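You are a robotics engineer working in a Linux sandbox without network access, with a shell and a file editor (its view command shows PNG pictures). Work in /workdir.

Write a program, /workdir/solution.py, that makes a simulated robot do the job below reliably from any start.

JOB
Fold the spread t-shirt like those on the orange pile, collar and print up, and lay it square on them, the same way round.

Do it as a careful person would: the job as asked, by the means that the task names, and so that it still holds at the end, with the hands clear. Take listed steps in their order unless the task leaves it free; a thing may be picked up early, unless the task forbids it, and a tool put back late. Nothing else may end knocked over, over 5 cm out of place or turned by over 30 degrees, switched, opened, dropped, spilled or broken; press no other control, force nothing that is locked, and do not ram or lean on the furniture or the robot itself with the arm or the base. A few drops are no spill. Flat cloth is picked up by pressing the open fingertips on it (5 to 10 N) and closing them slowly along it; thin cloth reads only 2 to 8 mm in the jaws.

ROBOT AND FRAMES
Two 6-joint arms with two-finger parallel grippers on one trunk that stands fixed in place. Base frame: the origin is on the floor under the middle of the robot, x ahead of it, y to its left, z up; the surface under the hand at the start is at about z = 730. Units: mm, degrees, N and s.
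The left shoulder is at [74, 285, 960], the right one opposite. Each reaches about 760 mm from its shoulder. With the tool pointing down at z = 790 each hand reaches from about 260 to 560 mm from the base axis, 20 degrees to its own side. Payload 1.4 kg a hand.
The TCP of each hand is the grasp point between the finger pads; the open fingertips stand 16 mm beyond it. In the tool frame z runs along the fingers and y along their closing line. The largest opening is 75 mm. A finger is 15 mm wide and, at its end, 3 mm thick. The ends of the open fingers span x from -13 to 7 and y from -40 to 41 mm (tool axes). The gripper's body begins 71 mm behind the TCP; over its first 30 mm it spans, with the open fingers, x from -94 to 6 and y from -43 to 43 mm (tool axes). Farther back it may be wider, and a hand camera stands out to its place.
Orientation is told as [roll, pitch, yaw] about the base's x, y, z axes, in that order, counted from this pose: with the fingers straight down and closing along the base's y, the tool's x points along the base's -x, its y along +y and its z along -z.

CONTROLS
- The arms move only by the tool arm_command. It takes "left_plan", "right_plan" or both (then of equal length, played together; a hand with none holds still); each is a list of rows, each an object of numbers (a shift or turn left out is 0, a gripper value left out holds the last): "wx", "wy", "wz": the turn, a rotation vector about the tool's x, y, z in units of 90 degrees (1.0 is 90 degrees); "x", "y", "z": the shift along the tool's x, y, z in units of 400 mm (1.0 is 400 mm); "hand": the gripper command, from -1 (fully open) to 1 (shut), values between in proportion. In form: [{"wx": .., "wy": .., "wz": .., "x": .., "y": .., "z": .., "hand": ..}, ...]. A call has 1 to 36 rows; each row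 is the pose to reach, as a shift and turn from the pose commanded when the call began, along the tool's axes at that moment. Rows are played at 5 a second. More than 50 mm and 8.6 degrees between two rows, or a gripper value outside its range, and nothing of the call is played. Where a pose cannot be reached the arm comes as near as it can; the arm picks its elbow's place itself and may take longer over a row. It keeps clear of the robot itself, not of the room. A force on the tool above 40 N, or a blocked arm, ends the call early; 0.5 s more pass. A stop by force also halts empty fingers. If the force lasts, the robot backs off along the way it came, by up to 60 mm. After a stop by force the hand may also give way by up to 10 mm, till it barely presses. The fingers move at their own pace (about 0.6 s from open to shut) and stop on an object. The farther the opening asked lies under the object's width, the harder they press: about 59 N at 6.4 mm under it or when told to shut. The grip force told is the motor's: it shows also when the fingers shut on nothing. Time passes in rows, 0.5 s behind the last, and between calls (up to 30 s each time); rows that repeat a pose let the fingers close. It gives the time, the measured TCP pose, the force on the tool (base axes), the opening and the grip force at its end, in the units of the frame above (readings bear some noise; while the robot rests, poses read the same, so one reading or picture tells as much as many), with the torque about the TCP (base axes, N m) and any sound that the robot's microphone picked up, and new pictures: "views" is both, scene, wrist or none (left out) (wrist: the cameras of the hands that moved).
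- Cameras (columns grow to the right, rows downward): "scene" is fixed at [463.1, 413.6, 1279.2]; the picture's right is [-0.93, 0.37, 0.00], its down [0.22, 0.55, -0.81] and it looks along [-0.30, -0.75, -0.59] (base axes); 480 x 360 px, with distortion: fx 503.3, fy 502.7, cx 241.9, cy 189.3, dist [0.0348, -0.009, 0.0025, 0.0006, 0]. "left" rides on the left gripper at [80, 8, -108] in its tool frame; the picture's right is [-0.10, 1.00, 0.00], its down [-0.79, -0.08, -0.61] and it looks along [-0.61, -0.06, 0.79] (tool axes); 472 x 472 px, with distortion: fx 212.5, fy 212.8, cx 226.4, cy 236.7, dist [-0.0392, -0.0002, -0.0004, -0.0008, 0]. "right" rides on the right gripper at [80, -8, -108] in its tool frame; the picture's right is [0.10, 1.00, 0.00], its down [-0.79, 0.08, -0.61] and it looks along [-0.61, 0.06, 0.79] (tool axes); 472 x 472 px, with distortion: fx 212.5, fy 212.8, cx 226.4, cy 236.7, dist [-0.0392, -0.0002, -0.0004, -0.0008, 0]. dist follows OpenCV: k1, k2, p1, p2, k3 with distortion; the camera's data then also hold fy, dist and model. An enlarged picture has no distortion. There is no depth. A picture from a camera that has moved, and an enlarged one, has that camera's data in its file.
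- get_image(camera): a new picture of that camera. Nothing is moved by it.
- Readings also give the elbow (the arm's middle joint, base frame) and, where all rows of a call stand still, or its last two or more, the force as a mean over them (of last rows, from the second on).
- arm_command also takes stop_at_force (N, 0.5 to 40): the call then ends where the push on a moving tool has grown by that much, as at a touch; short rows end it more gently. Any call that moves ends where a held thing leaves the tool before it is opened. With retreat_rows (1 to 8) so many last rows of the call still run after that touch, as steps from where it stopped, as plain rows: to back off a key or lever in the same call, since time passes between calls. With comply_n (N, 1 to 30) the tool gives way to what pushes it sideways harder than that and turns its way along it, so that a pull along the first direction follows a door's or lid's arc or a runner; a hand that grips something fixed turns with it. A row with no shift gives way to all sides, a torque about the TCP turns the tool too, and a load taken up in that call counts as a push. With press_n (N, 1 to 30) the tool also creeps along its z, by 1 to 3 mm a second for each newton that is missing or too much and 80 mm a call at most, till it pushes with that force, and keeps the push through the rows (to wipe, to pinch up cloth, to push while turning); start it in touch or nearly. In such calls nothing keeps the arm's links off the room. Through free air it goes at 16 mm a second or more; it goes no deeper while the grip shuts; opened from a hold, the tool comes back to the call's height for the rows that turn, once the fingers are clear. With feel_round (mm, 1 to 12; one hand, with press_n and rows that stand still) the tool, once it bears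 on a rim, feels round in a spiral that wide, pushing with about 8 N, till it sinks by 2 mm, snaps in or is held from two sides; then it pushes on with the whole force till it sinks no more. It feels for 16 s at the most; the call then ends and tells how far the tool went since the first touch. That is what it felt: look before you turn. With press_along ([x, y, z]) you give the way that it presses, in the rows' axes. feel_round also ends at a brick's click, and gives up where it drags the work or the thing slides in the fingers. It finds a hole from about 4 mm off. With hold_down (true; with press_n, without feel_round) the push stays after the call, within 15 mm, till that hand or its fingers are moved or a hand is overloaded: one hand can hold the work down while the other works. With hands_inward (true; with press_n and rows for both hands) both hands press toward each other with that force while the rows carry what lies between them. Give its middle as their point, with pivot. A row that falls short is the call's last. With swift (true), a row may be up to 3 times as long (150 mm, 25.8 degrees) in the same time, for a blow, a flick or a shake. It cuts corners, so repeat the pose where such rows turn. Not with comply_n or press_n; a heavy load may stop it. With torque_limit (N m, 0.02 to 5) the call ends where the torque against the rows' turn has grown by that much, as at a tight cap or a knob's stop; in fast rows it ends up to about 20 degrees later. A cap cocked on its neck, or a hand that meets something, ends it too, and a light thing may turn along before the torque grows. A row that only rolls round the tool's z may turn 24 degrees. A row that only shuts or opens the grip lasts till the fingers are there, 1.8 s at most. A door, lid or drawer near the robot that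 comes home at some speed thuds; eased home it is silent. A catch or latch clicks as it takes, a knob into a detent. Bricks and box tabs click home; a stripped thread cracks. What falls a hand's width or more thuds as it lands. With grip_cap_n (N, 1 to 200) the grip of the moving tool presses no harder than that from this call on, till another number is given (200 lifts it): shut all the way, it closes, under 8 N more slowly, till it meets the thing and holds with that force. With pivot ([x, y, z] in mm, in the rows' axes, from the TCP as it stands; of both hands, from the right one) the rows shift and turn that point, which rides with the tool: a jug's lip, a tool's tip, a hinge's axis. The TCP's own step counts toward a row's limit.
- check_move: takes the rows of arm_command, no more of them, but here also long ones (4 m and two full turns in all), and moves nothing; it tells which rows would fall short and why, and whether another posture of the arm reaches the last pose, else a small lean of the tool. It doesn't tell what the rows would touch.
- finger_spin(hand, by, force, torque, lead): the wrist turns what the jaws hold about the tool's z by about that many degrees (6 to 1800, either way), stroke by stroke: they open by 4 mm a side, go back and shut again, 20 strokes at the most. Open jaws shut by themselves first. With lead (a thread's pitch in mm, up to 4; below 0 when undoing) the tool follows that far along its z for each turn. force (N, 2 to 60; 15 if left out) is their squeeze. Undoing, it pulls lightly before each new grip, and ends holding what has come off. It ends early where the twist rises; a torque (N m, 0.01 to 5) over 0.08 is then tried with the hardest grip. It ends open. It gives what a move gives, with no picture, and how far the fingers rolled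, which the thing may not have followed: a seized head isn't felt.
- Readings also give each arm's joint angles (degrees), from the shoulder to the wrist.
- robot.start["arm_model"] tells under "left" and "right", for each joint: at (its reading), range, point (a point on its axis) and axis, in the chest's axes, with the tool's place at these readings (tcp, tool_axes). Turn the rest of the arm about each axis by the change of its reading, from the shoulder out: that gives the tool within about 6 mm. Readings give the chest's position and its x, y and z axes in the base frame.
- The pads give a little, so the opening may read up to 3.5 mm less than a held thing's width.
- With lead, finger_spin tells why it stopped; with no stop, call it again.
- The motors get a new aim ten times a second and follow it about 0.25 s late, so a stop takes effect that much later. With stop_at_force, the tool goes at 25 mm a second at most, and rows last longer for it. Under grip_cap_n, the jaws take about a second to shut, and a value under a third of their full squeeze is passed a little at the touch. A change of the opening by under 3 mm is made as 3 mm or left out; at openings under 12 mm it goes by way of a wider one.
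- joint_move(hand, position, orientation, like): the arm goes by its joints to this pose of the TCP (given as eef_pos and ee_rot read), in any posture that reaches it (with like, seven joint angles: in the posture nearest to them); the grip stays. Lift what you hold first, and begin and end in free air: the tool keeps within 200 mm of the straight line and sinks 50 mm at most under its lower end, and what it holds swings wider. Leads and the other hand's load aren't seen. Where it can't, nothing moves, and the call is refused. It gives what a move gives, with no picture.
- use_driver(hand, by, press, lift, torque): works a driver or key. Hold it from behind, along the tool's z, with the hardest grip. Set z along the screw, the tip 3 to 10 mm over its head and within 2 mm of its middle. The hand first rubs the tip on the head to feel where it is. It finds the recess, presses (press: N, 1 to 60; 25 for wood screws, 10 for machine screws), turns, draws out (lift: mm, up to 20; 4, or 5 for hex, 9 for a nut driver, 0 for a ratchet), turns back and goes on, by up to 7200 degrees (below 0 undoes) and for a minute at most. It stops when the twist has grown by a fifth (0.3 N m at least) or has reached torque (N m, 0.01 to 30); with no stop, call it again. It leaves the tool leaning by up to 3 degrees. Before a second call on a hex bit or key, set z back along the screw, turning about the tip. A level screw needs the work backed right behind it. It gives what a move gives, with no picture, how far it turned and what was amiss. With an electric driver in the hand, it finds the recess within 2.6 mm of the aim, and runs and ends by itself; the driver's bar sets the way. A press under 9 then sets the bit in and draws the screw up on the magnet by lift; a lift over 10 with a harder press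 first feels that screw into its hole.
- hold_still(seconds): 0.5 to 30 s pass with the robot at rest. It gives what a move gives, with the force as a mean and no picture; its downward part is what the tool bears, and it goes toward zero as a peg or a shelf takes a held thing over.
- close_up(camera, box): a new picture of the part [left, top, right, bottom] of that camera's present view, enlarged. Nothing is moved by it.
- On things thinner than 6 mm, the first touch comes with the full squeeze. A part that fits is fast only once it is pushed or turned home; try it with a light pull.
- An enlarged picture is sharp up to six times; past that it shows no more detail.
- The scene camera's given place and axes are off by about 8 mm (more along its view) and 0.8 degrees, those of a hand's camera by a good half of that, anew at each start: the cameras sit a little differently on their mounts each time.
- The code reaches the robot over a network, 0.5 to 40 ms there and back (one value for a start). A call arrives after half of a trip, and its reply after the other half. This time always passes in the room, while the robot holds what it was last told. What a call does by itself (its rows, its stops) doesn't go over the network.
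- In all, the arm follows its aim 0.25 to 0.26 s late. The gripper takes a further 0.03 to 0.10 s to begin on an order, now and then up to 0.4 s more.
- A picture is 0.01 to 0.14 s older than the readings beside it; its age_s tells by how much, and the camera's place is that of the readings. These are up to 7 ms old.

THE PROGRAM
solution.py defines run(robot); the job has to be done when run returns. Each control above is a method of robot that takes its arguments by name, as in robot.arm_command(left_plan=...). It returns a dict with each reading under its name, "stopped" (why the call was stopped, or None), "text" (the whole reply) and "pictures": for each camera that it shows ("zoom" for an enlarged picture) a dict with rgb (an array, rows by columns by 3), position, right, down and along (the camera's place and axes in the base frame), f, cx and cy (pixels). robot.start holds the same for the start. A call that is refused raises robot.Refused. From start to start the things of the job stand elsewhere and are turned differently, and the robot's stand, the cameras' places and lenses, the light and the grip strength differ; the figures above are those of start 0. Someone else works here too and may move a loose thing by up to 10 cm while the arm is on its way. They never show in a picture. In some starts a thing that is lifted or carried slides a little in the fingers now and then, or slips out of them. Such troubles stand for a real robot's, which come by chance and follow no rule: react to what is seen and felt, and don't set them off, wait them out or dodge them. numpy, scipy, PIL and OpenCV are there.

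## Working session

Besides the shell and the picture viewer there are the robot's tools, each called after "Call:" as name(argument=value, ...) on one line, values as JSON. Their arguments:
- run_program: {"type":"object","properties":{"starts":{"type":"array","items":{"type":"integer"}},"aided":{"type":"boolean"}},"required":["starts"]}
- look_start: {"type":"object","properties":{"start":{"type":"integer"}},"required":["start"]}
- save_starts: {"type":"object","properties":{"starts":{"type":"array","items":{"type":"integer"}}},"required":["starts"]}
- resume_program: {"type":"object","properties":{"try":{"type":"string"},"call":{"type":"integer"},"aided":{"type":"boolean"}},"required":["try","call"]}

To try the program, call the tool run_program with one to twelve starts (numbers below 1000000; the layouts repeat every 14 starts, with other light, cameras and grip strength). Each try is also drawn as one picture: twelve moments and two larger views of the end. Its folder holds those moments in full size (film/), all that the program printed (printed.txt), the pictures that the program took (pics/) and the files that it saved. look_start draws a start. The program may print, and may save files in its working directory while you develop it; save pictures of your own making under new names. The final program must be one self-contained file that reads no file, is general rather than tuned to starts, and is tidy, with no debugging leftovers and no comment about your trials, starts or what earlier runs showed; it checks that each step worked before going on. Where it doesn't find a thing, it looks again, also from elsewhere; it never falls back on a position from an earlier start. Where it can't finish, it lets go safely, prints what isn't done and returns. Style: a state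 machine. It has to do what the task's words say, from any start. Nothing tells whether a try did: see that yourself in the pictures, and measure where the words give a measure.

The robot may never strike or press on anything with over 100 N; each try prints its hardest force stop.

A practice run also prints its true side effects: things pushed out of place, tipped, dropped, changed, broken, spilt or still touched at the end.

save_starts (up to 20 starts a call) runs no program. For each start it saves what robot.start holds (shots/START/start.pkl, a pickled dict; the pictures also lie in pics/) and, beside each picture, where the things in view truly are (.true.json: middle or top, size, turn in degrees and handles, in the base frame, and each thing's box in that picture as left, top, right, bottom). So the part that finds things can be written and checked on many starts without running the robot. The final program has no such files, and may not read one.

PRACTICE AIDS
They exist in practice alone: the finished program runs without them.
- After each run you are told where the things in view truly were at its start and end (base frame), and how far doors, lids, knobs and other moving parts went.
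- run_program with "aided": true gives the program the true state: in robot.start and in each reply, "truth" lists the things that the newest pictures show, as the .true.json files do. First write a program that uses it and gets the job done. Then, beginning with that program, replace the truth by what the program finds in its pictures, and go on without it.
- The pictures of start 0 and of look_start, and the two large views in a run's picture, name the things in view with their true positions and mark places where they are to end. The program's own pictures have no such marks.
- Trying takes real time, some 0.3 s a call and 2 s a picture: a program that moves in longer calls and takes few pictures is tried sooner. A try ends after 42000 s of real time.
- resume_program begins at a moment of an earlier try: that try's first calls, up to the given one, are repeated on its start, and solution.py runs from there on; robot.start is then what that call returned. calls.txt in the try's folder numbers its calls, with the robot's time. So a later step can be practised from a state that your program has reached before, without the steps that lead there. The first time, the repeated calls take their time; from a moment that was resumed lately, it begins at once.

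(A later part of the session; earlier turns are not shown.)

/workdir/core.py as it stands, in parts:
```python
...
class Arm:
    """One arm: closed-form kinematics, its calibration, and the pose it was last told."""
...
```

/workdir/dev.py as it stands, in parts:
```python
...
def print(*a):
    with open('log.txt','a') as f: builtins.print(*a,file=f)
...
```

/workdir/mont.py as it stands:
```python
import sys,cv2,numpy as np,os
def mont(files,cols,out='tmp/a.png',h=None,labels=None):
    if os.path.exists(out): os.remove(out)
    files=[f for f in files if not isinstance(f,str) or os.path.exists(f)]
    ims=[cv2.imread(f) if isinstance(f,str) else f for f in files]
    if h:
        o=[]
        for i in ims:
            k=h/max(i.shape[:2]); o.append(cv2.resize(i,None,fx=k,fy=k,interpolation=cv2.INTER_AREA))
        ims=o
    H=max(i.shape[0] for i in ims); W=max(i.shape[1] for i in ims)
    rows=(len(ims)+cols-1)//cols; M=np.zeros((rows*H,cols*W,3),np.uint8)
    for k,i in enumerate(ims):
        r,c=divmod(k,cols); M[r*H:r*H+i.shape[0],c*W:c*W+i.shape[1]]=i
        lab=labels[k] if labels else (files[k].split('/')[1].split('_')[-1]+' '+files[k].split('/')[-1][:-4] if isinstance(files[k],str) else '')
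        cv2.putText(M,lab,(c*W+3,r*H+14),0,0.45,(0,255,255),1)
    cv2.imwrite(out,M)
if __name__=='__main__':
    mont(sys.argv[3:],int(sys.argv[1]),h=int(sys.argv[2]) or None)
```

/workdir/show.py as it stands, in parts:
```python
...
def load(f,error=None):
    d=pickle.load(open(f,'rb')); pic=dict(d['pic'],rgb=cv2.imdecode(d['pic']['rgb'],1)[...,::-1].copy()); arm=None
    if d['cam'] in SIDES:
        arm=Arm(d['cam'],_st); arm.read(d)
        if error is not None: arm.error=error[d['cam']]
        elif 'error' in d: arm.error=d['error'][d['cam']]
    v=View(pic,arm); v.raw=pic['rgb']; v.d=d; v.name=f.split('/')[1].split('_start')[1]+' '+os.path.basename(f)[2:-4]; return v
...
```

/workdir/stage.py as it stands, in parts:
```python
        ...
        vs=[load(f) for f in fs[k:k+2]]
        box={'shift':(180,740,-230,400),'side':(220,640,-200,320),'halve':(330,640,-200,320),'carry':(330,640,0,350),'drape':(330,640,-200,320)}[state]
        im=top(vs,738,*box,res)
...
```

View /workdir/tmp/s1.png

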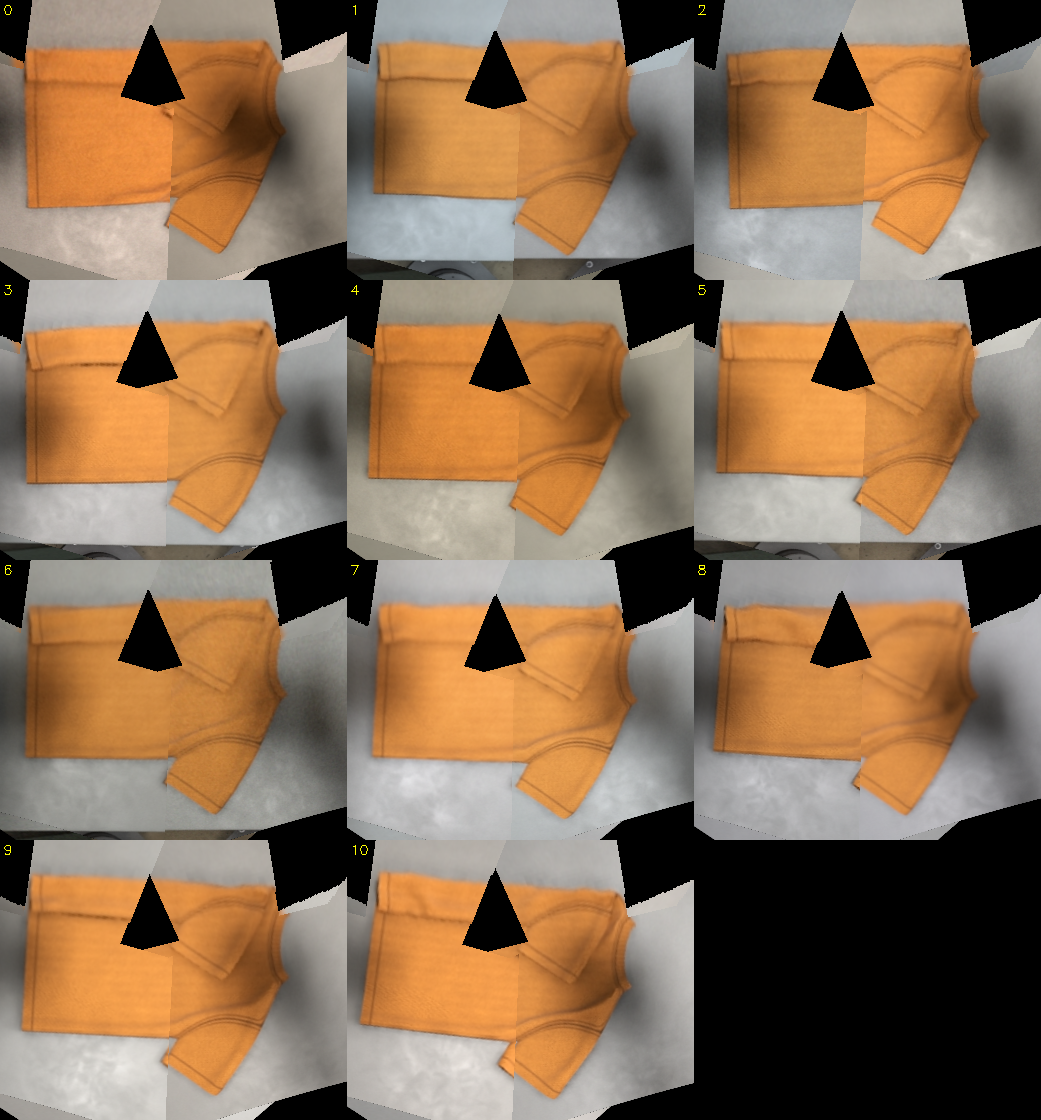

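View /workdir/tmp/s2.png

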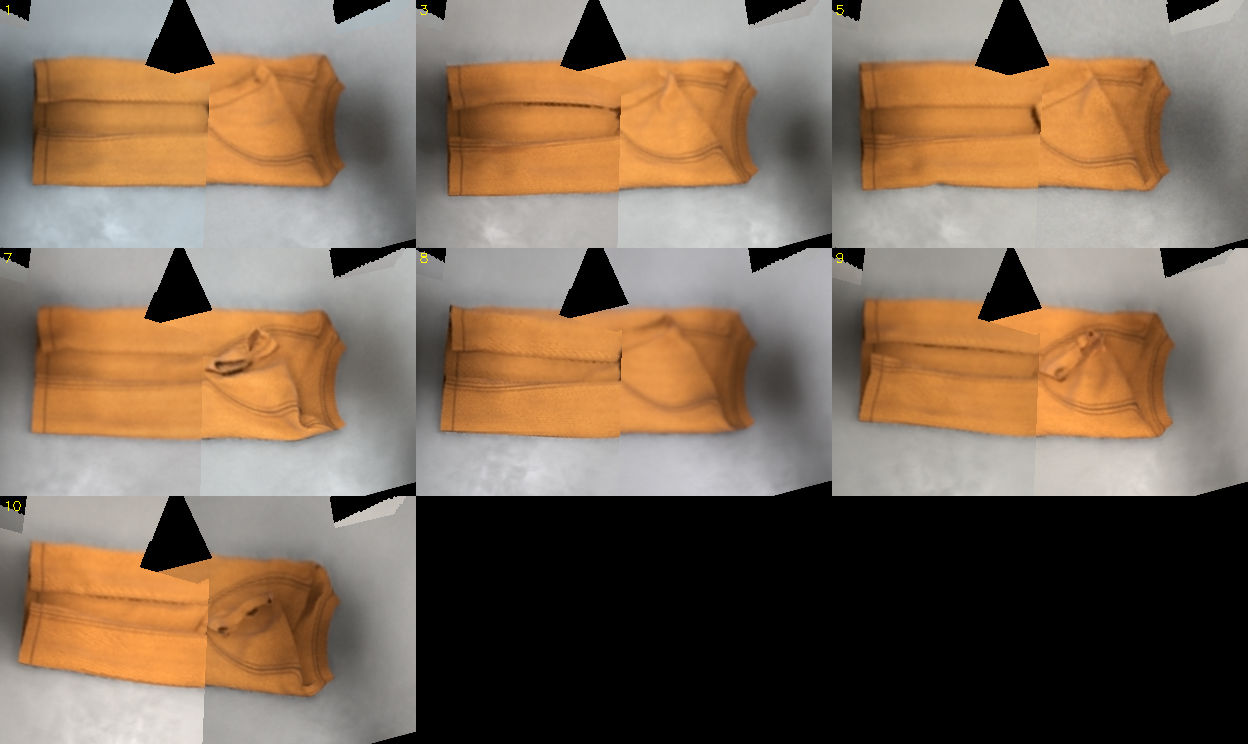

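View /workdir/tmp/s3.png

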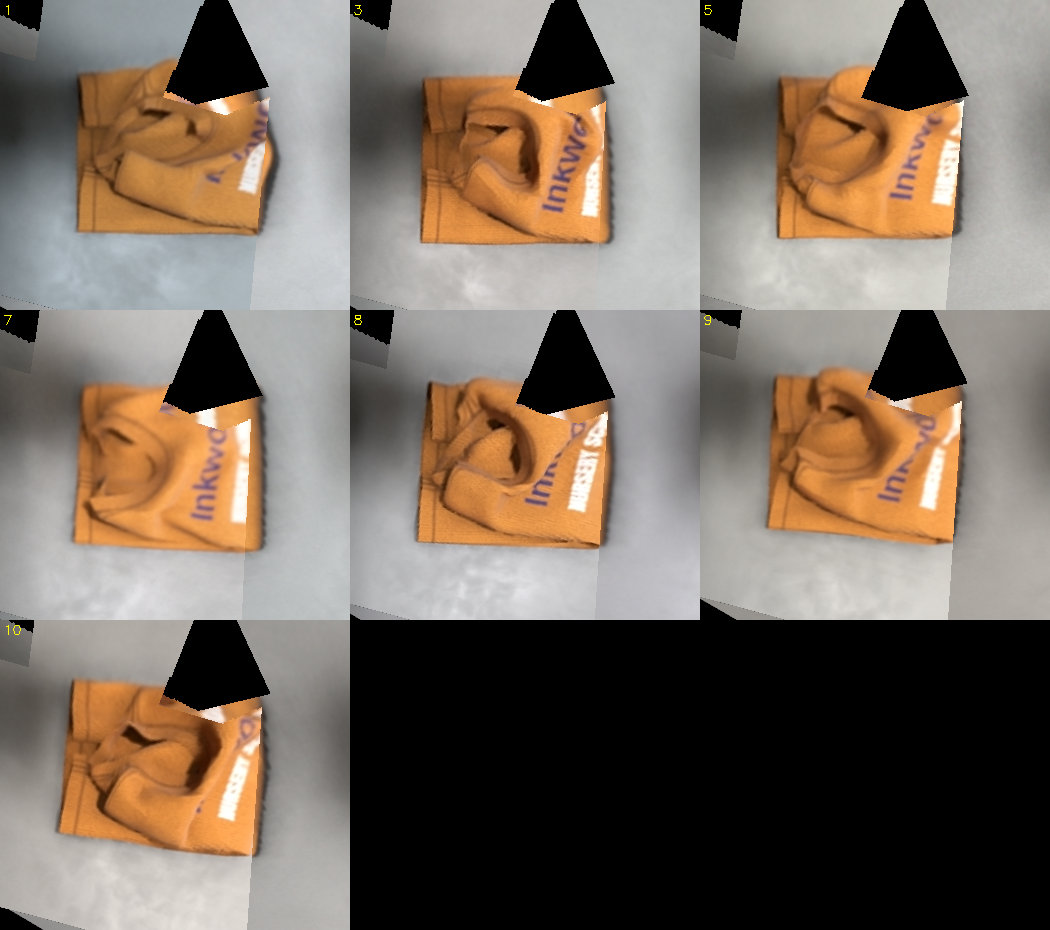

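View /workdir/tmp/s4.png

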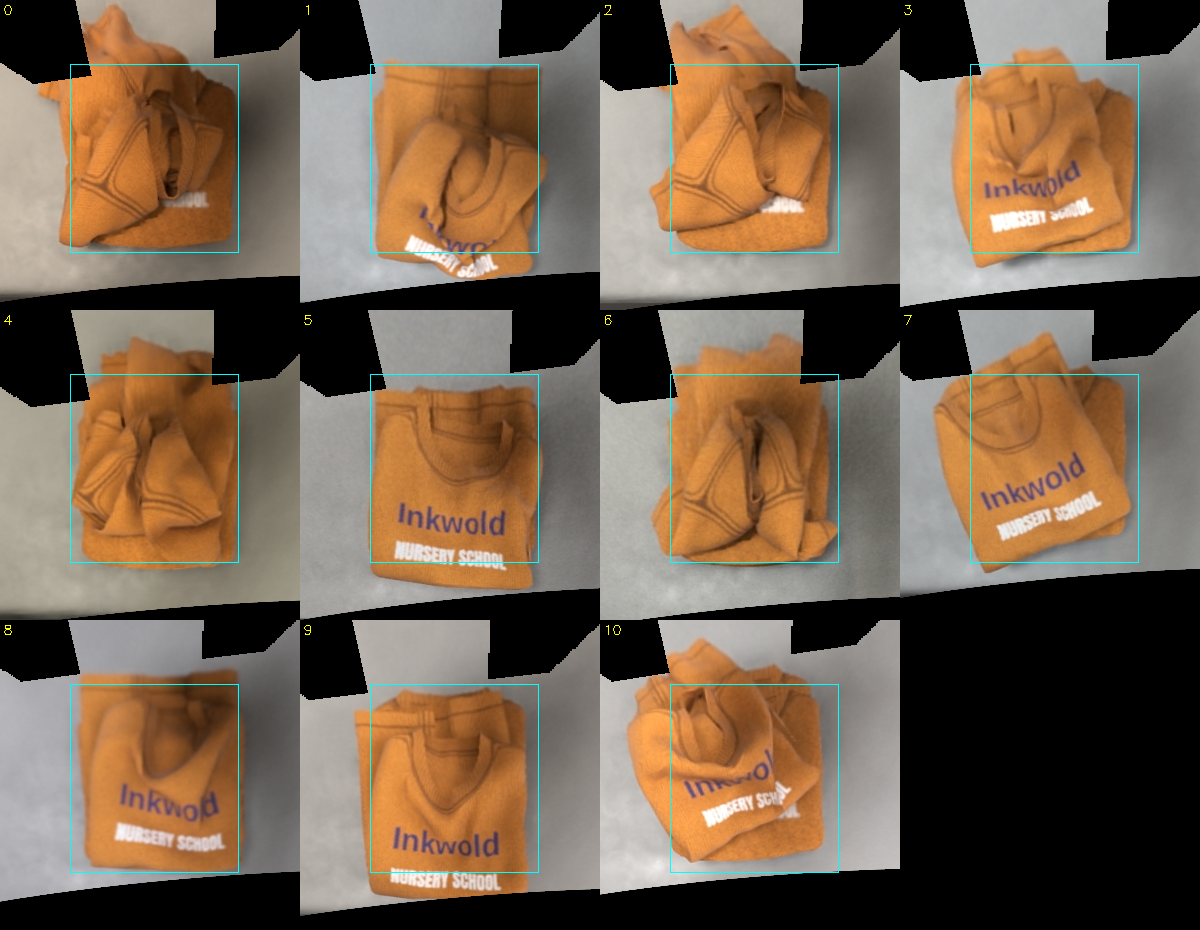

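```bash
cd /workdir
python show.py 4 330 '010_start5:*carry*' '010_start5:*inspect*'; sed -n '/== halve/,$p' runs/010_start5/log.txt | cut -c1-220
```

```text
== halve after call 77
  #78 t92.0 r1431 l tip[432,243,993] err[-1,2,-2] told[-1,-5,12] F[0,1,-2] op 74.8/0 | r tip[423,-96,989] err[-1,-1,-3] told[-6,-1,6] F[5,2,2] op 74.8/0 
      truth [483.0, 92.0, 737.0] 753.0 0.5 neck [478.0, -85.0, 732.0] [[456.0, 288.0], [499.0, 288.0], [432.0, -14.0], [539.0, -5.0]]
  #79 pic 40 left
      truth [483.0, 92.0, 737.0] 753.0 0.5 neck [478.0, -85.0, 732.0] [[456.0, 288.0], [499.0, 288.0], [432.0, -14.0], [539.0, -5.0]]
  #80 pic 41 right
      truth [483.0, 92.0, 737.0] 753.0 0.5 neck [478.0, -85.0, 732.0] [[456.0, 288.0], [499.0, 288.0], [432.0, -14.0], [539.0, -5.0]]
  #81 pic 42 scene
      truth [483.0, 92.0, 737.0] 753.0 0.5 neck [478.0, -85.0, 732.0] [[456.0, 288.0], [499.0, 288.0], [432.0, -14.0], [539.0, -5.0]]
  > strip [ 483.  -108.9   89.7   89.5   83.3   75.5   72.6] [1.  1.  0.9]
  #82 t94.4 r1438 r tip[314,-429,976] err[-1,1,2] told[-3,-1,-4] F[-2,0,-1] op 74.8/0 
      truth [483.0, 92.0, 737.0] 753.0 0.5 neck [478.0, -85.0, 732.0] [[456.0, 288.0], [499.0, 288.0], [432.0, -14.0], [539.0, -5.0]]
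  #83 t97.2 r1443 l tip[478,-86,811] err[-5,4,-12] told[5,-6,1] F[-4,5,-1] op 74.8/0 
      truth [483.0, 92.0, 737.0] 753.0 0.5 neck [478.0, -85.0, 732.0] [[456.0, 288.0], [499.0, 288.0], [432.0, -14.0], [539.0, -5.0]]
  #84 pic 43 left
      truth [483.0, 92.0, 737.0] 753.0 0.5 neck [478.0, -85.0, 732.0] [[456.0, 288.0], [499.0, 288.0], [432.0, -14.0], [539.0, -5.0]]
  > hover left [1.] [-11.    2.5] 3.0
  #85 t97.9 r1445 l tip[477,-90,793] err[5,1,5] told[-6,-6,-11] F[-5,7,0] op 49.7/0 
      truth [483.0, 92.0, 737.0] 753.0 0.5 neck [478.0, -85.0, 732.0] [[456.0, 288.0], [499.0, 288.0], [432.0, -14.0], [539.0, -5.0]]
  #86 t98.6 r1447 l tip[474,-91,769] err[2,0,7] told[-7,-2,-21] F[0,-1,1] op 49.7/0 
      truth [483.0, 92.0, 737.0] 753.0 0.5 neck [478.0, -85.0, 732.0] [[456.0, 288.0], [499.0, 288.0], [432.0, -14.0], [539.0, -5.0]]
  #87 t99.4 r1448 l tip[473,-91,754] err[1,0,5] told[-7,-1,-19] F[1,0,1] op 49.7/0 
      truth [483.0, 92.0, 737.0] 753.0 0.5 neck [478.0, -85.0, 732.0] [[456.0, 288.0], [499.0, 288.0], [432.0, -14.0], [539.0, -5.0]]
  #88 t100.9 r1464 l tip[469,-89,732] err[-2,2,-6] told[-18,10,-35] F[0,0,7] op 49.7/0 
      truth [483.0, 92.0, 737.0] 753.0 0.5 neck [477.0, -84.0, 732.0] [[456.0, 288.0], [499.0, 288.0], [432.0, -14.0], [539.0, -5.0]]
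  #89 pic 44 left
      truth [483.0, 92.0, 737.0] 753.0 0.5 neck [477.0, -84.0, 732.0] [[456.0, 288.0], [499.0, 288.0], [432.0, -14.0], [539.0, -5.0]]
  #90 t103.0 r1503 l tip[473,-78,732] err[1,-12,-6] told[-21,24,-35] F[2,-4,9] op 2.4/16 
      truth [482.0, 77.0, 737.0] 753.0 0.51 neck [479.0, -74.0, 732.0] [[457.0, 273.0], [499.0, 273.0], [432.0, -30.0], [538.0, -19.0]]
  #91 t103.7 r1518 l tip[473,-78,732] err[1,-12,-6] told[-21,24,-35] F[3,-4,9] op 2.4/15 
      truth [482.0, 77.0, 737.0] 753.0 0.51 neck [479.0, -74.0, 732.0] [[457.0, 273.0], [499.0, 273.0], [432.0, -30.0], [538.0, -19.0]]
  #92 pic 45 left
      truth [482.0, 77.0, 737.0] 753.0 0.51 neck [479.0, -74.0, 732.0] [[457.0, 273.0], [499.0, 273.0], [432.0, -30.0], [538.0, -19.0]]
  #93 t108.5 r1596 l tip[478,261,752] err[-5,-1,-1] told[1,4,-11] F[0,-1,0] op 2.2/15 
      truth [479.0, 175.0, 750.0] 801.0 0.25 neck [478.0, 264.0, 751.0] [[456.0, 275.0], [500.0, 274.0], [447.0, 195.0], [502.0, 143.0]]
  #94 pic 46 left
      truth [479.0, 175.0, 750.0] 801.0 0.25 neck [478.0, 264.0, 750.0] [[456.0, 275.0], [500.0, 274.0], [447.0, 195.0], [502.0, 143.0]]
  #95 pic 47 scene
      truth [479.0, 175.0, 750.0] 801.0 0.25 neck [479.0, 264.0, 750.0] [[456.0, 275.0], [500.0, 274.0], [447.0, 195.0], [502.0, 143.0]]
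  #96 t109.5 r1613 l tip[483,261,751] err[0,0,-2] told[-4,4,-9] F[-1,-1,1] op 36.3/0 
      truth [480.0, 172.0, 748.0] 796.0 0.26 neck [485.0, 251.0, 746.0] [[456.0, 275.0], [500.0, 274.0], [446.0, 193.0], [502.0, 143.0]]
  #97 t111.0 r1631 l tip[484,283,859] err[1,1,-4] told[1,1,16] F[0,-1,-2] op 36.3/0 
      truth [480.0, 172.0, 748.0] 797.0 0.26 neck [487.0, 263.0, 755.0] [[455.0, 275.0], [500.0, 274.0], [446.0, 193.0], [502.0, 143.0]]
== carry after call 97
  #98 t112.3 r1634 r tip[392,-363,996] err[0,3,0] told[0,-2,-3] F[-5,0,-2] op 74.8/0 
      truth [480.0, 172.0, 748.0] 797.0 0.26 neck [487.0, 263.0, 755.0] [[455.0, 275.0], [500.0, 274.0], [446.0, 193.0], [502.0, 143.0]]
  #99 pic 48 right
      truth [480.0, 172.0, 748.0] 797.0 0.26 neck [487.0, 263.0, 755.0] [[455.0, 275.0], [500.0, 274.0], [446.0, 193.0], [502.0, 143.0]]
  #100 t114.5 r1638 r tip[417,-400,927] err[2,-3,0] told[0,1,-9] F[0,0,2] op 74.8/0 
      truth [480.0, 172.0, 748.0] 797.0 0.26 neck [487.0, 263.0, 755.0] [[455.0, 275.0], [500.0, 274.0], [446.0, 193.0], [502.0, 143.0]]
  #101 pic 49 right
      truth [480.0, 172.0, 748.0] 797.0 0.26 neck [487.0, 263.0, 755.0] [[455.0, 275.0], [500.0, 274.0], [446.0, 193.0], [502.0, 143.0]]
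  > pile [ 500.8 -381.5 -180.2  187.2  162.2  785.7] 0.8309078 [0.8 0.8] [-28.7   2.1]
  #102 t117.4 r1644 l tip[461,270,954] err[-2,1,-4] told[1,-3,15] F[-2,0,-2] op 75.0/0 | r tip[442,-48,956] err[-5,5,0] told[3,-3,-5] F[-7,-4,-3] op 74.8/0 
      truth [480.0, 172.0, 748.0] 797.0 0.26 neck [487.0, 263.0, 755.0] [[455.0, 275.0], [500.0, 274.0], [446.0, 193.0], [502.0, 143.0]]
  #103 pic 50 left
      truth [480.0, 172.0, 748.0] 797.0 0.26 neck [487.0, 263.0, 755.0] [[455.0, 275.0], [500.0, 274.0], [446.0, 193.0], [502.0, 143.0]]
  #104 pic 51 right
      truth [480.0, 172.0, 748.0] 797.0 0.26 neck [487.0, 263.0, 755.0] [[455.0, 275.0], [500.0, 274.0], [446.0, 193.0], [502.0, 143.0]]
  #105 pic 52 scene
      truth [480.0, 172.0, 748.0] 797.0 0.26 neck [487.0, 263.0, 755.0] [[455.0, 275.0], [500.0, 274.0], [446.0, 193.0], [502.0, 143.0]]
  > bundle [484.2 282.9 -90.2 188.7 161.  741.2] [0.6 0.9 0.9]
  #106 t119.3 r1649 l tip[320,432,974] err[5,2,0] told[-8,-3,2] F[2,1,2] op 75.0/0 
      truth [480.0, 172.0, 748.0] 797.0 0.26 neck [487.0, 263.0, 755.0] [[455.0, 275.0], [500.0, 274.0], [446.0, 193.0], [502.0, 143.0]]
  #107 t121.4 r1653 r tip[477,103,794] err[-6,-5,-6] told[0,7,-7] F[1,-1,0] op 74.8/0 
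      truth [480.0, 172.0, 748.0] 797.0 0.26 neck [487.0, 263.0, 755.0] [[455.0, 275.0], [500.0, 274.0], [446.0, 193.0], [502.0, 143.0]]
  #108 t122.2 r1655 r tip[484,108,783] err[0,1,3] told[-7,1,-15] F[0,0,2] op 74.8/0 
      truth [480.0, 172.0, 748.0] 797.0 0.26 neck [487.0, 263.0, 755.0] [[455.0, 275.0], [500.0, 274.0], [446.0, 193.0], [502.0, 143.0]]
  #109 t123.0 r1658 r tip[484,109,772] err[0,1,4] told[-6,0,-17] F[1,0,2] op 74.8/0 
      truth [480.0, 172.0, 748.0] 797.0 0.26 neck [487.0, 263.0, 755.0] [[455.0, 275.0], [500.0, 274.0], [446.0, 193.0], [502.0, 143.0]]
  #110 t124.1 r1675 r tip[483,108,759] err[-1,0,4] told[-9,-5,-28] F[-1,-3,4] op 74.8/0 
      truth [480.0, 172.0, 748.0] 794.0 0.26 neck [487.0, 263.0, 755.0] [[455.0, 275.0], [500.0, 274.0], [446.0, 193.0], [502.0, 143.0]]
  #111 pic 53 right
      truth [480.0, 172.0, 748.0] 794.0 0.26 neck [487.0, 263.0, 755.0] [[455.0, 275.0], [500.0, 274.0], [446.0, 193.0], [502.0, 143.0]]
  #112 t125.2 r1693 r tip[491,128,760] err[8,20,4] told[-18,10,-29] F[-3,-10,9] op 74.8/0 
      truth [480.0, 174.0, 748.0] 792.0 0.26 neck [486.0, 264.0, 753.0] [[454.0, 275.0], [500.0, 274.0], [446.0, 194.0], [502.0, 143.0]]
  #113 pic 54 right
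      truth [480.0, 174.0, 748.0] 792.0 0.26 neck [486.0, 264.0, 753.0] [[454.0, 275.0], [500.0, 274.0], [446.0, 194.0], [502.0, 143.0]]
  #114 t126.8 r1729 r tip[485,128,740] err[1,19,-16] told[-11,-18,-33] F[4,3,4] op 8.4/20 
      truth [478.0, 170.0, 744.0] 776.0 0.25 neck [487.0, 259.0, 741.0] [[457.0, 273.0], [500.0, 274.0], [446.0, 187.0], [500.0, 147.0]]
  #115 t127.5 r1746 r tip[484,128,740] err[1,19,-16] told[-11,-18,-33] F[5,3,4] op 8.4/20 
      truth [478.0, 170.0, 744.0] 776.0 0.25 neck [487.0, 259.0, 741.0] [[457.0, 273.0], [500.0, 274.0], [446.0, 187.0], [500.0, 147.0]]
  #116 pic 55 right
      truth [478.0, 170.0, 744.0] 776.0 0.25 neck [487.0, 259.0, 741.0] [[457.0, 273.0], [500.0, 274.0], [446.0, 187.0], [500.0, 147.0]]
  #117 t133.9 r1904 r tip[522,-381,870] err[1,1,-5] told[-1,-5,10] F[3,-1,-1] op 7.9/18 
      truth [529.0, -365.0, 826.0] 907.0 0.14 neck [563.0, -367.0, 751.0] [[583.0, -341.0], [579.0, -386.0], [548.0, -325.0], [523.0, -386.0]]
  #118 pic 56 scene
      truth [528.0, -365.0, 826.0] 908.0 0.14 neck [563.0, -367.0, 752.0] [[583.0, -341.0], [578.0, -386.0], [548.0, -325.0], [523.0, -386.0]]
  #119 pic 57 right
      truth [529.0, -365.0, 826.0] 908.0 0.14 neck [564.0, -367.0, 752.0] [[583.0, -341.0], [579.0, -386.0], [548.0, -326.0], [523.0, -386.0]]
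  #120 t137.3 r2013 r tip[328,-381,807] err[3,0,1] told[-3,1,3] F[2,-2,-2] op 7.9/18 
      truth [374.0, -365.0, 807.0] 845.0 0.26 neck [458.0, -375.0, 798.0] [[485.0, -345.0], [486.0, -393.0], [388.0, -328.0], [350.0, -389.0]]
  #121 pic 58 right
      truth [374.0, -365.0, 807.0] 845.0 0.26 neck [458.0, -375.0, 798.0] [[485.0, -345.0], [486.0, -393.0], [388.0, -328.0], [350.0, -389.0]]
  #122 pic 59 scene
      truth [374.0, -365.0, 807.0] 845.0 0.26 neck [458.0, -375.0, 798.0] [[485.0, -345.0], [486.0, -393.0], [388.0, -328.0], [350.0, -389.0]]
  #123 t138.3 r2036 r tip[329,-382,807] err[3,-1,1] told[-3,1,2] F[1,0,-2] op 39.8/0 
      truth [373.0, -365.0, 806.0] 840.0 0.27 neck [458.0, -375.0, 799.0] [[485.0, -345.0], [486.0, -393.0], [389.0, -327.0], [351.0, -389.0]]
  #124 t139.8 r2063 r tip[313,-387,919] err[7,-6,2] told[-6,5,6] F[1,2,-1] op 39.8/0 
      truth [371.0, -366.0, 804.0] 837.0 0.27 neck [456.0, -375.0, 799.0] [[485.0, -345.0], [486.0, -393.0], [388.0, -327.0], [351.0, -389.0]]
== inspect after call 124
  #125 t143.2 r2078 r tip[400,-374,995] err[0,0,-2] told[0,-1,-1] F[-5,1,-4] op 74.8/0 
      truth [371.0, -366.0, 804.0] 837.0 0.27 neck [456.0, -375.0, 799.0] [[485.0, -345.0], [486.0, -393.0], [388.0, -327.0], [351.0, -389.0]]
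  #126 pic 60 right
      truth [371.0, -366.0, 804.0] 837.0 0.27 neck [456.0, -375.0, 799.0] [[485.0, -345.0], [486.0, -393.0], [388.0, -327.0], [351.0, -389.0]]
  #127 t145.5 r2083 r tip[428,-409,925] err[-2,0,-2] told[6,-2,-2] F[-5,2,-2] op 74.8/0 
      truth [371.0, -366.0, 804.0] 837.0 0.27 neck [456.0, -375.0, 799.0] [[485.0, -345.0], [486.0, -393.0], [388.0, -327.0], [351.0, -389.0]]
  #128 pic 61 right
      truth [371.0, -366.0, 804.0] 837.0 0.27 neck [456.0, -375.0, 799.0] [[485.0, -345.0], [486.0, -393.0], [388.0, -327.0], [351.0, -389.0]]
  #129 pic 62 scene
      truth [371.0, -366.0, 804.0] 837.0 0.27 neck [456.0, -375.0, 799.0] [[485.0, -345.0], [486.0, -393.0], [388.0, -327.0], [351.0, -389.0]]
```

View /workdir/tmp/a.png

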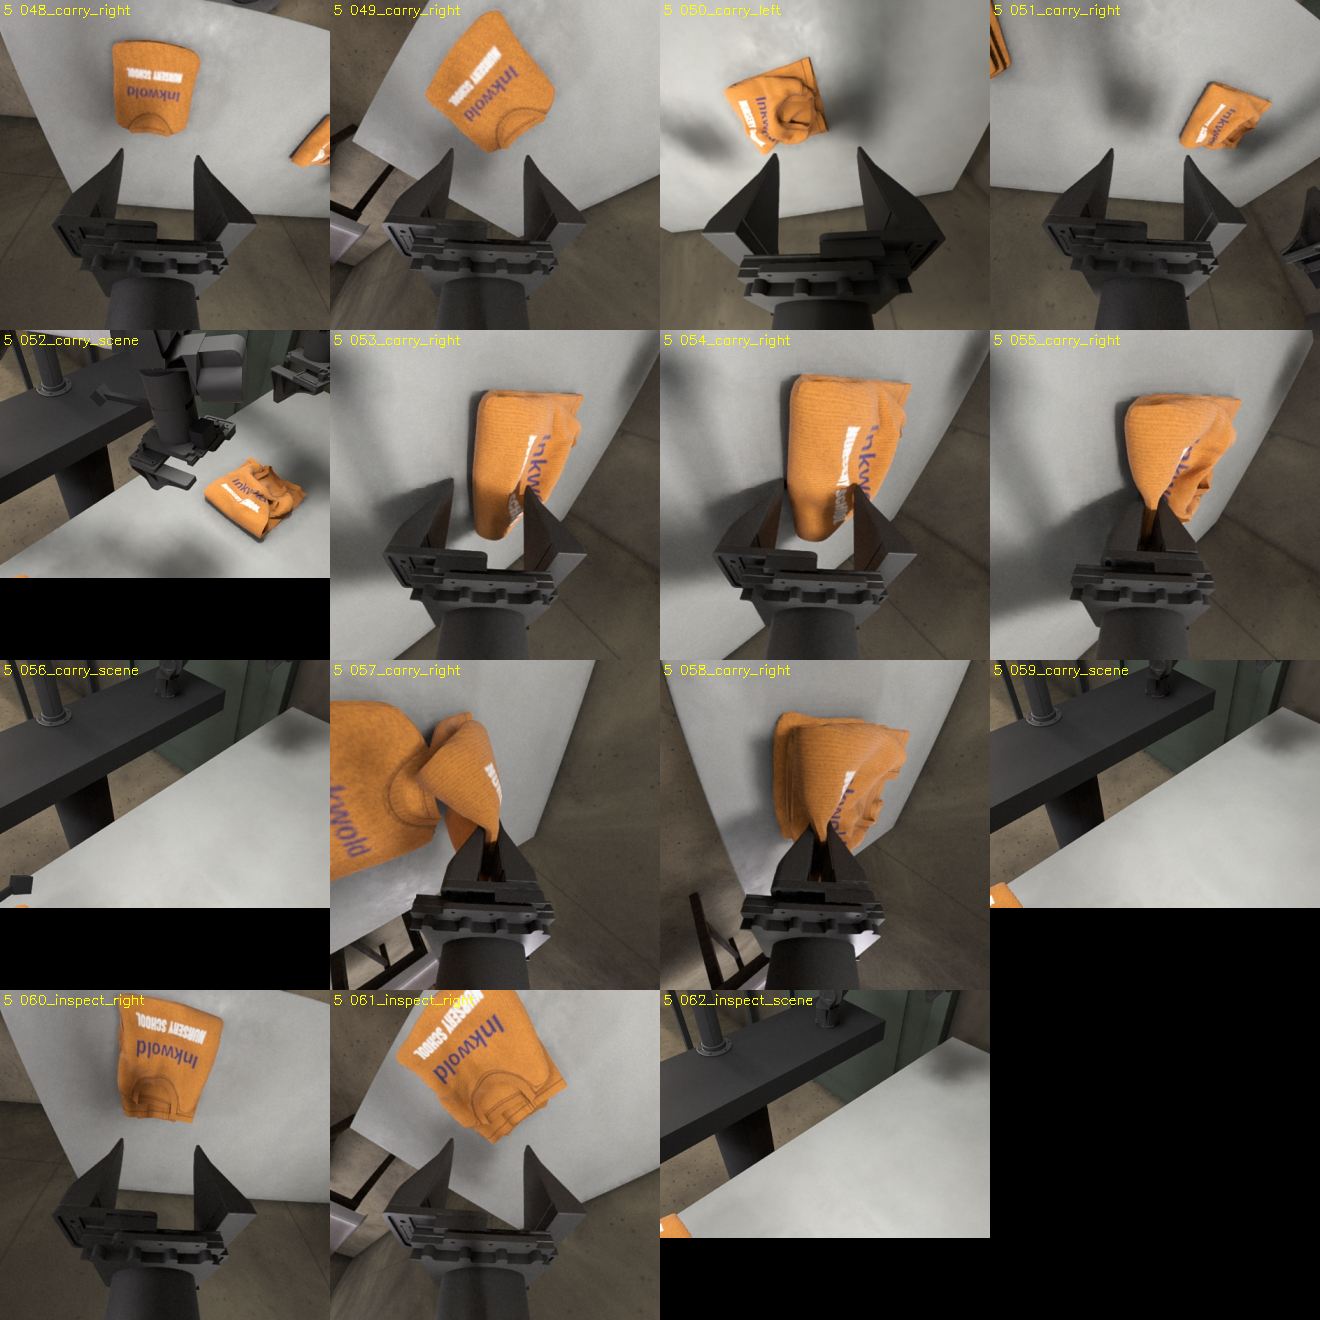

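```bash
cd /workdir; sed -i "s/'carry':(330,640,0,350)/'carry':(330,640,0,350) if run!='009' else (340,640,-200,130)/" stage.py; python stage.py 009 carry 1.0; grep -h "> strip\|> flipped" runs/010_start*/log.txt; grep -h "> pile" runs/010_start*/log.txt | grep "\] \["
```

```text
  > flipped [ 497.5 -111.3   92.1   81.3   99.7] [1. 1. 1.]
  > strip [ 477.9 -111.7   90.8   86.7   97.5   63.8   70.5] [1. 1. 0.]
  > flipped [ 494.4 -120.6   88.8   87.4   83.6] [1. 1. 1.]
  > strip [ 493.  -118.8   89.7   83.    81.1   81.1   78.9] [1. 1. 1.]
  > flipped [ 476.4 -111.3   84.4   86.9   87.3] [1.  1.  0.9]
  > strip [ 463.9 -107.1   84.6   91.8   86.3   77.    68.4] [1.  1.  0.9]
  > flipped [ 495.3 -124.2   92.3   84.7   94.4] [1. 1. 1.]
  > strip [ 477.  -127.3   91.6   88.    95.3   67.8   68.1] [1.  1.  0.9]
  > flipped [ 496.7 -112.7   91.9   80.8   91.8] [1. 1. 1.]
  > strip [ 489.2 -115.5   91.5   82.4   93.    74.2   77.9] [1. 1. 1.]
  > flipped [ 494.1 -109.2   89.6   89.    89.3] [1. 1. 1.]
  > strip [ 473.7 -105.4   89.4   90.3   92.2   51.7   66. ] [1. 1. 1.]
  > flipped [ 490.5 -111.2   88.2   87.    80. ] [1. 1. 1.]
  > strip [ 483.  -108.9   89.7   89.5   83.3   75.5   72.6] [1.  1.  0.9]
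  > flipped [ 494.4 -114.7   89.5   93.4   82.1] [1. 1. 1.]
  > strip [ 481.2 -113.9   89.6   97.1   82.8   63.2   77.7] [1. 1. 1.]
  > flipped [ 487.2 -119.7   88.8   87.5   88.6] [1. 1. 1.]
  > strip [ 476.8 -117.3   87.8   90.4   83.8   72.2   77.5] [1.  1.  0.9]
  > flipped [ 491.1 -112.3   87.7   91.5   77. ] [1. 1. 1.]
  > strip [ 479.6 -110.4   87.8   89.4   79.    67.3   79.5] [1. 1. 1.]
  > flipped [ 489.5 -118.2   87.7   81.9   93.4] [1. 1. 1.]
  > strip [ 477.3 -114.3   88.    84.4   93.2   74.4   64.6] [1.  1.  0.9]
  > pile [ 404.7 -529.  -180.5  189.5  163.7  785.7] 0.87040883 [0.9 0.9] [-33.3   5.9]
  > pile [ 504.7 -373.4 -179.5  183.9  162.6  785.5] 0.84199584 [0.9 0.8] [-18.4   2.4]
  > pile [ 456.1 -515.8 -179.3  186.5  164.7  785.5] 0.84615386 [0.8 0.9] [-31.1   2.4]
  > pile [ 399.7 -322.3 -180.1  188.6  160.7  786.1] 0.8316008 [0.9 0.8] [-29.8   5.3]
  > pile [ 499.4 -329.3 -180.5  189.2  160.9  786.1] 0.8447678 [0.9 0.9] [-31.1   5.5]
  > pile [ 394.8 -482.  -181.1  191.8  163.1  786.3] 0.86347884 [0.9 0.9] [-32.6   5.8]
  > pile [ 500.8 -381.5 -180.2  187.2  162.2  785.7] 0.8309078 [0.8 0.8] [-28.7   2.1]
  > pile [ 500.7 -321.1 -179.7  190.3  162.3  786.1] 0.8468468 [0.9 0.8] [-31.3   1.8]
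  > pile [ 419.1 -366.1 -178.6  190.1  162.6  786.1] 0.8343728 [0.9 0.9] [-28.1  -5.4]
  > pile [ 453.9 -429.5 -179.8  191.   163.   786.2] 0.85724187 [0.9 0.8] [-30.9  -0.1]
  > pile [ 408.9 -466.1 -179.2  190.8  162.7  786.3] 0.84615386 [0.9 0.8] [-21.3   2.9]
```

View /workdir/tmp/a.png

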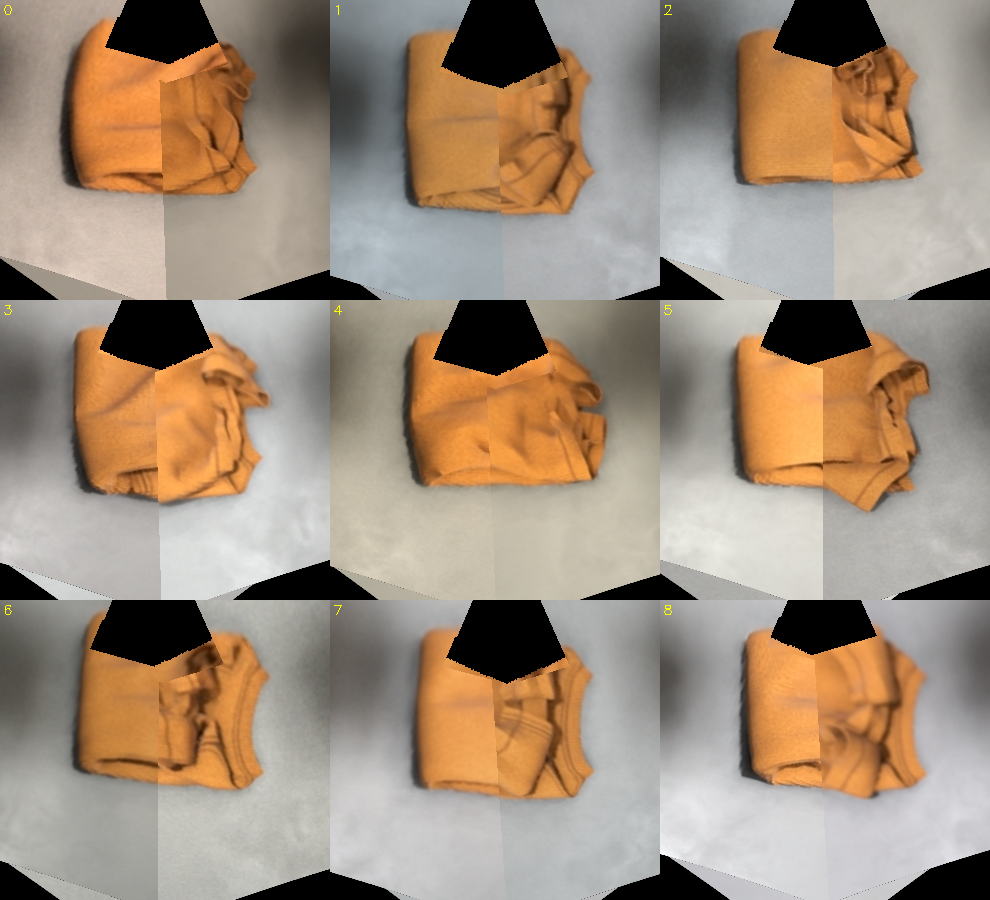

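```bash
cd /workdir; cat mock.py; python - <<'E'
import pickle,numpy as np
from core import *
np.set_printoptions(precision=1,suppress=True,linewidth=200)
st=pickle.load(open('shots/0/start.pkl','rb'))
a=Arm('left',st); print(a.limits,a.links,a.wrist,a.shoulder,a.base); print(Arm('right',st).limits)
E
```

```text
import pickle,sys,copy,traceback
import core,os,solution
from core import *
np.set_printoptions(precision=0,suppress=True,linewidth=200)
L=pickle.load(open('tmp/layouts.pkl','rb'))
class Refused(Exception): pass
class Mock:
    Refused=Refused
    def __init__(s,k):
        s.start=pickle.load(open(f'shots/{k}/start.pkl','rb')); s.arms={h:Arm(h,s.start) for h in SIDES}
        s.pose={h:s.arms[h].reading for h in SIDES}; s.op={h:75. for h in SIDES}; s.t=0; s.pile=np.r_[L[k][1][0]+90,L[k][1][1],180,187,166,785.]
        s.mount={}
        for h in SIDES:
            pic=s.start['pictures'][h]; p,R=s.pose[h]
            s.mount[h]=(R.T@(np.array(pic['position'])-p),R.T@np.array([pic['right'],pic['down'],pic['along']]).T)
        s.job=None; s.truth=L[k][0]; s.state='survey'; s.stats={}; s.calls=0; s.pics=0
    def reply(s,cams=()):
        r={'stopped':None,'text':'','time_s':s.t,'pictures':{}}
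        for h in SIDES:
            p,R=s.pose[h]; r[h+'_eef_pos']=p; r[h+'_ee_rot']=Rotation.from_matrix(R@tool(0).T).as_euler('xyz',degrees=True)
            r[h+'_opening']=max(s.op[h],3.); r[h+'_force']=[0,0,max(0,(738-(p+R@FINGERTIP)[2])*.6)]; r[h+'_grip_force']=10
        for c in cams:
            s.pics+=1
            pic=dict(s.start['pictures'][c]); img=np.full_like(pic['rgb'],150)
            if c in SIDES:
                p,R=s.pose[c]; A=R@s.mount[c][1]; pic.update(position=p+R@s.mount[c][0],right=A[:,0],down=A[:,1],along=A[:,2])
            pic['rgb']=img; v=View(pic)
            u=np.mgrid[:img.shape[0],:img.shape[1]][::-1].reshape(2,-1).T; key=(c,)
            if key not in s.__dict__.setdefault('rays',{}): s.rays[key]=v.rays(u)
            shirt=spread_shape(s.truth) if s.state=='survey' else s.job.shape(s.job.shirt)
            ink=(place(s.pile,[(100,-50),(145,-50),(145,50),(100,50)]),785)
            for (poly,z),col in ((shirt,(220,120,50)),(folded_shape(s.pile),(220,120,50)),(ink,(90,70,140))):
                g=v.ground(s.rays[key],z); M=np.zeros((2400,2400),np.uint8); cv2.fillPoly(M,[np.round((poly+[200,1200]-0.5)*8).astype(np.int32)],1,shift=3)
                gi=np.clip(g+[200,1200],0,2399).astype(int); img.reshape(-1,3)[M[gi[:,1],gi[:,0]]>0]=col
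            r['pictures'][c]=pic
        return r
    def get_image(s,camera): return {'pictures':s.reply([camera])['pictures']}
    def hold_still(s,seconds): s.t+=seconds; return s.reply()
    def arm_command(s,left_plan=None,right_plan=None,views=None,**kw):
        plans={h:p for h,p in zip(SIDES,(left_plan,right_plan)) if p}; base=dict(s.pose); n=len(next(iter(plans.values()))); assert n<=36 and all(len(p)==n for p in plans.values())
        st=s.stats.setdefault(s.state,dict(gap=999,bad=0,t=0)); st['t']+=n*.2+.5; s.calls+=1
        for i in range(n):
            for h,pl in plans.items():
                r=pl[i]; p,R=base[h]; q=(p+R@np.array([r['x'],r['y'],r['z']])*400,R@turn(np.array([r['wx'],r['wy'],r['wz']])*90))
                assert np.linalg.norm(q[0]-s.pose[h][0])<50 and np.linalg.norm(turn_of(q[1].T@s.pose[h][1]))<8.6
                s.pose[h]=q; s.op[h]=(1-r['hand'])*37.5 if 'hand' in r else s.op[h]
                a=s.arms[h].posture(*q)[0]; lim=s.arms[h].limits; c=q[0]+HAND_BALLS[:,:3]@q[1].T
                if a[2]<15 or np.any(a<lim[:,0]+1) or np.any(a>lim[:,1]-1) or np.any(np.linalg.norm(c-np.clip(c,*SHELF),axis=1)<HAND_BALLS[:,3]):
                    st['bad']+=1; st['eg']=(h,q[0].round().tolist(),a.round().tolist())
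            st['gap']=min(st['gap'],round(gap(s.arms,s.pose)))
        s.t+=n*.2+.5
        return s.reply({'wrist':list(plans),'both':list(plans)+['scene'],'scene':['scene']}.get(views,()))
core.FRICTION_LAG[:]=0.01
core.Arm.resync=lambda self: setattr(self,'told',self.reading)
for k in map(int,sys.argv[2:] or range(14)):
    if os.environ.get('VARY'): solution.vary(k)
    m=Mock(k); job=m.job=Job(m); state='survey'
    if sys.argv[1]=='v': job.note=lambda *a: print('   ',*a)
    try:
        n=0
        while state and n<14: m.state=state; state=job.step(state) if hasattr(job,'step') else getattr(job,state)(); n+=1
    except Trouble as e: print('TROUBLE',m.state,e)
    print(k,'t=%.0f calls %d pics %d'%(m.t,m.calls,m.pics),' '.join(f"{n}:{v['gap']}"+(f"!{v['bad']}{v['eg']}" if v['bad'] else '') for n,v in m.stats.items()))
[[-173.   148. ]
 [ -88.   118. ]
 [ -11.8  161.2]
 [ -74.2  101.8]
 [ -88.    88. ]
 [-118.   118. ]] [np.float64(264.0182221054084), np.float64(252.18965120317208), np.float64(73.978982236296)] [ -44.    -0.1 -166.3] (np.float64(19.952946241074304), np.float64(960.2)) [ 60.1 300.1 919.3]
[[-148.   173. ]
 [ -88.   118. ]
 [ -11.8  161.2]
 [ -74.2  101.8]
 [ -88.    88. ]
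 [-118.   118. ]]
```

```bash
cd /workdir; python show.py 3 0 '010_start5:052*' '010_start1:039*' '010_start1:027*' '010_start3:*halve_scene*' '010_start7:*side_scene*' 
```

```text
(no output)
```

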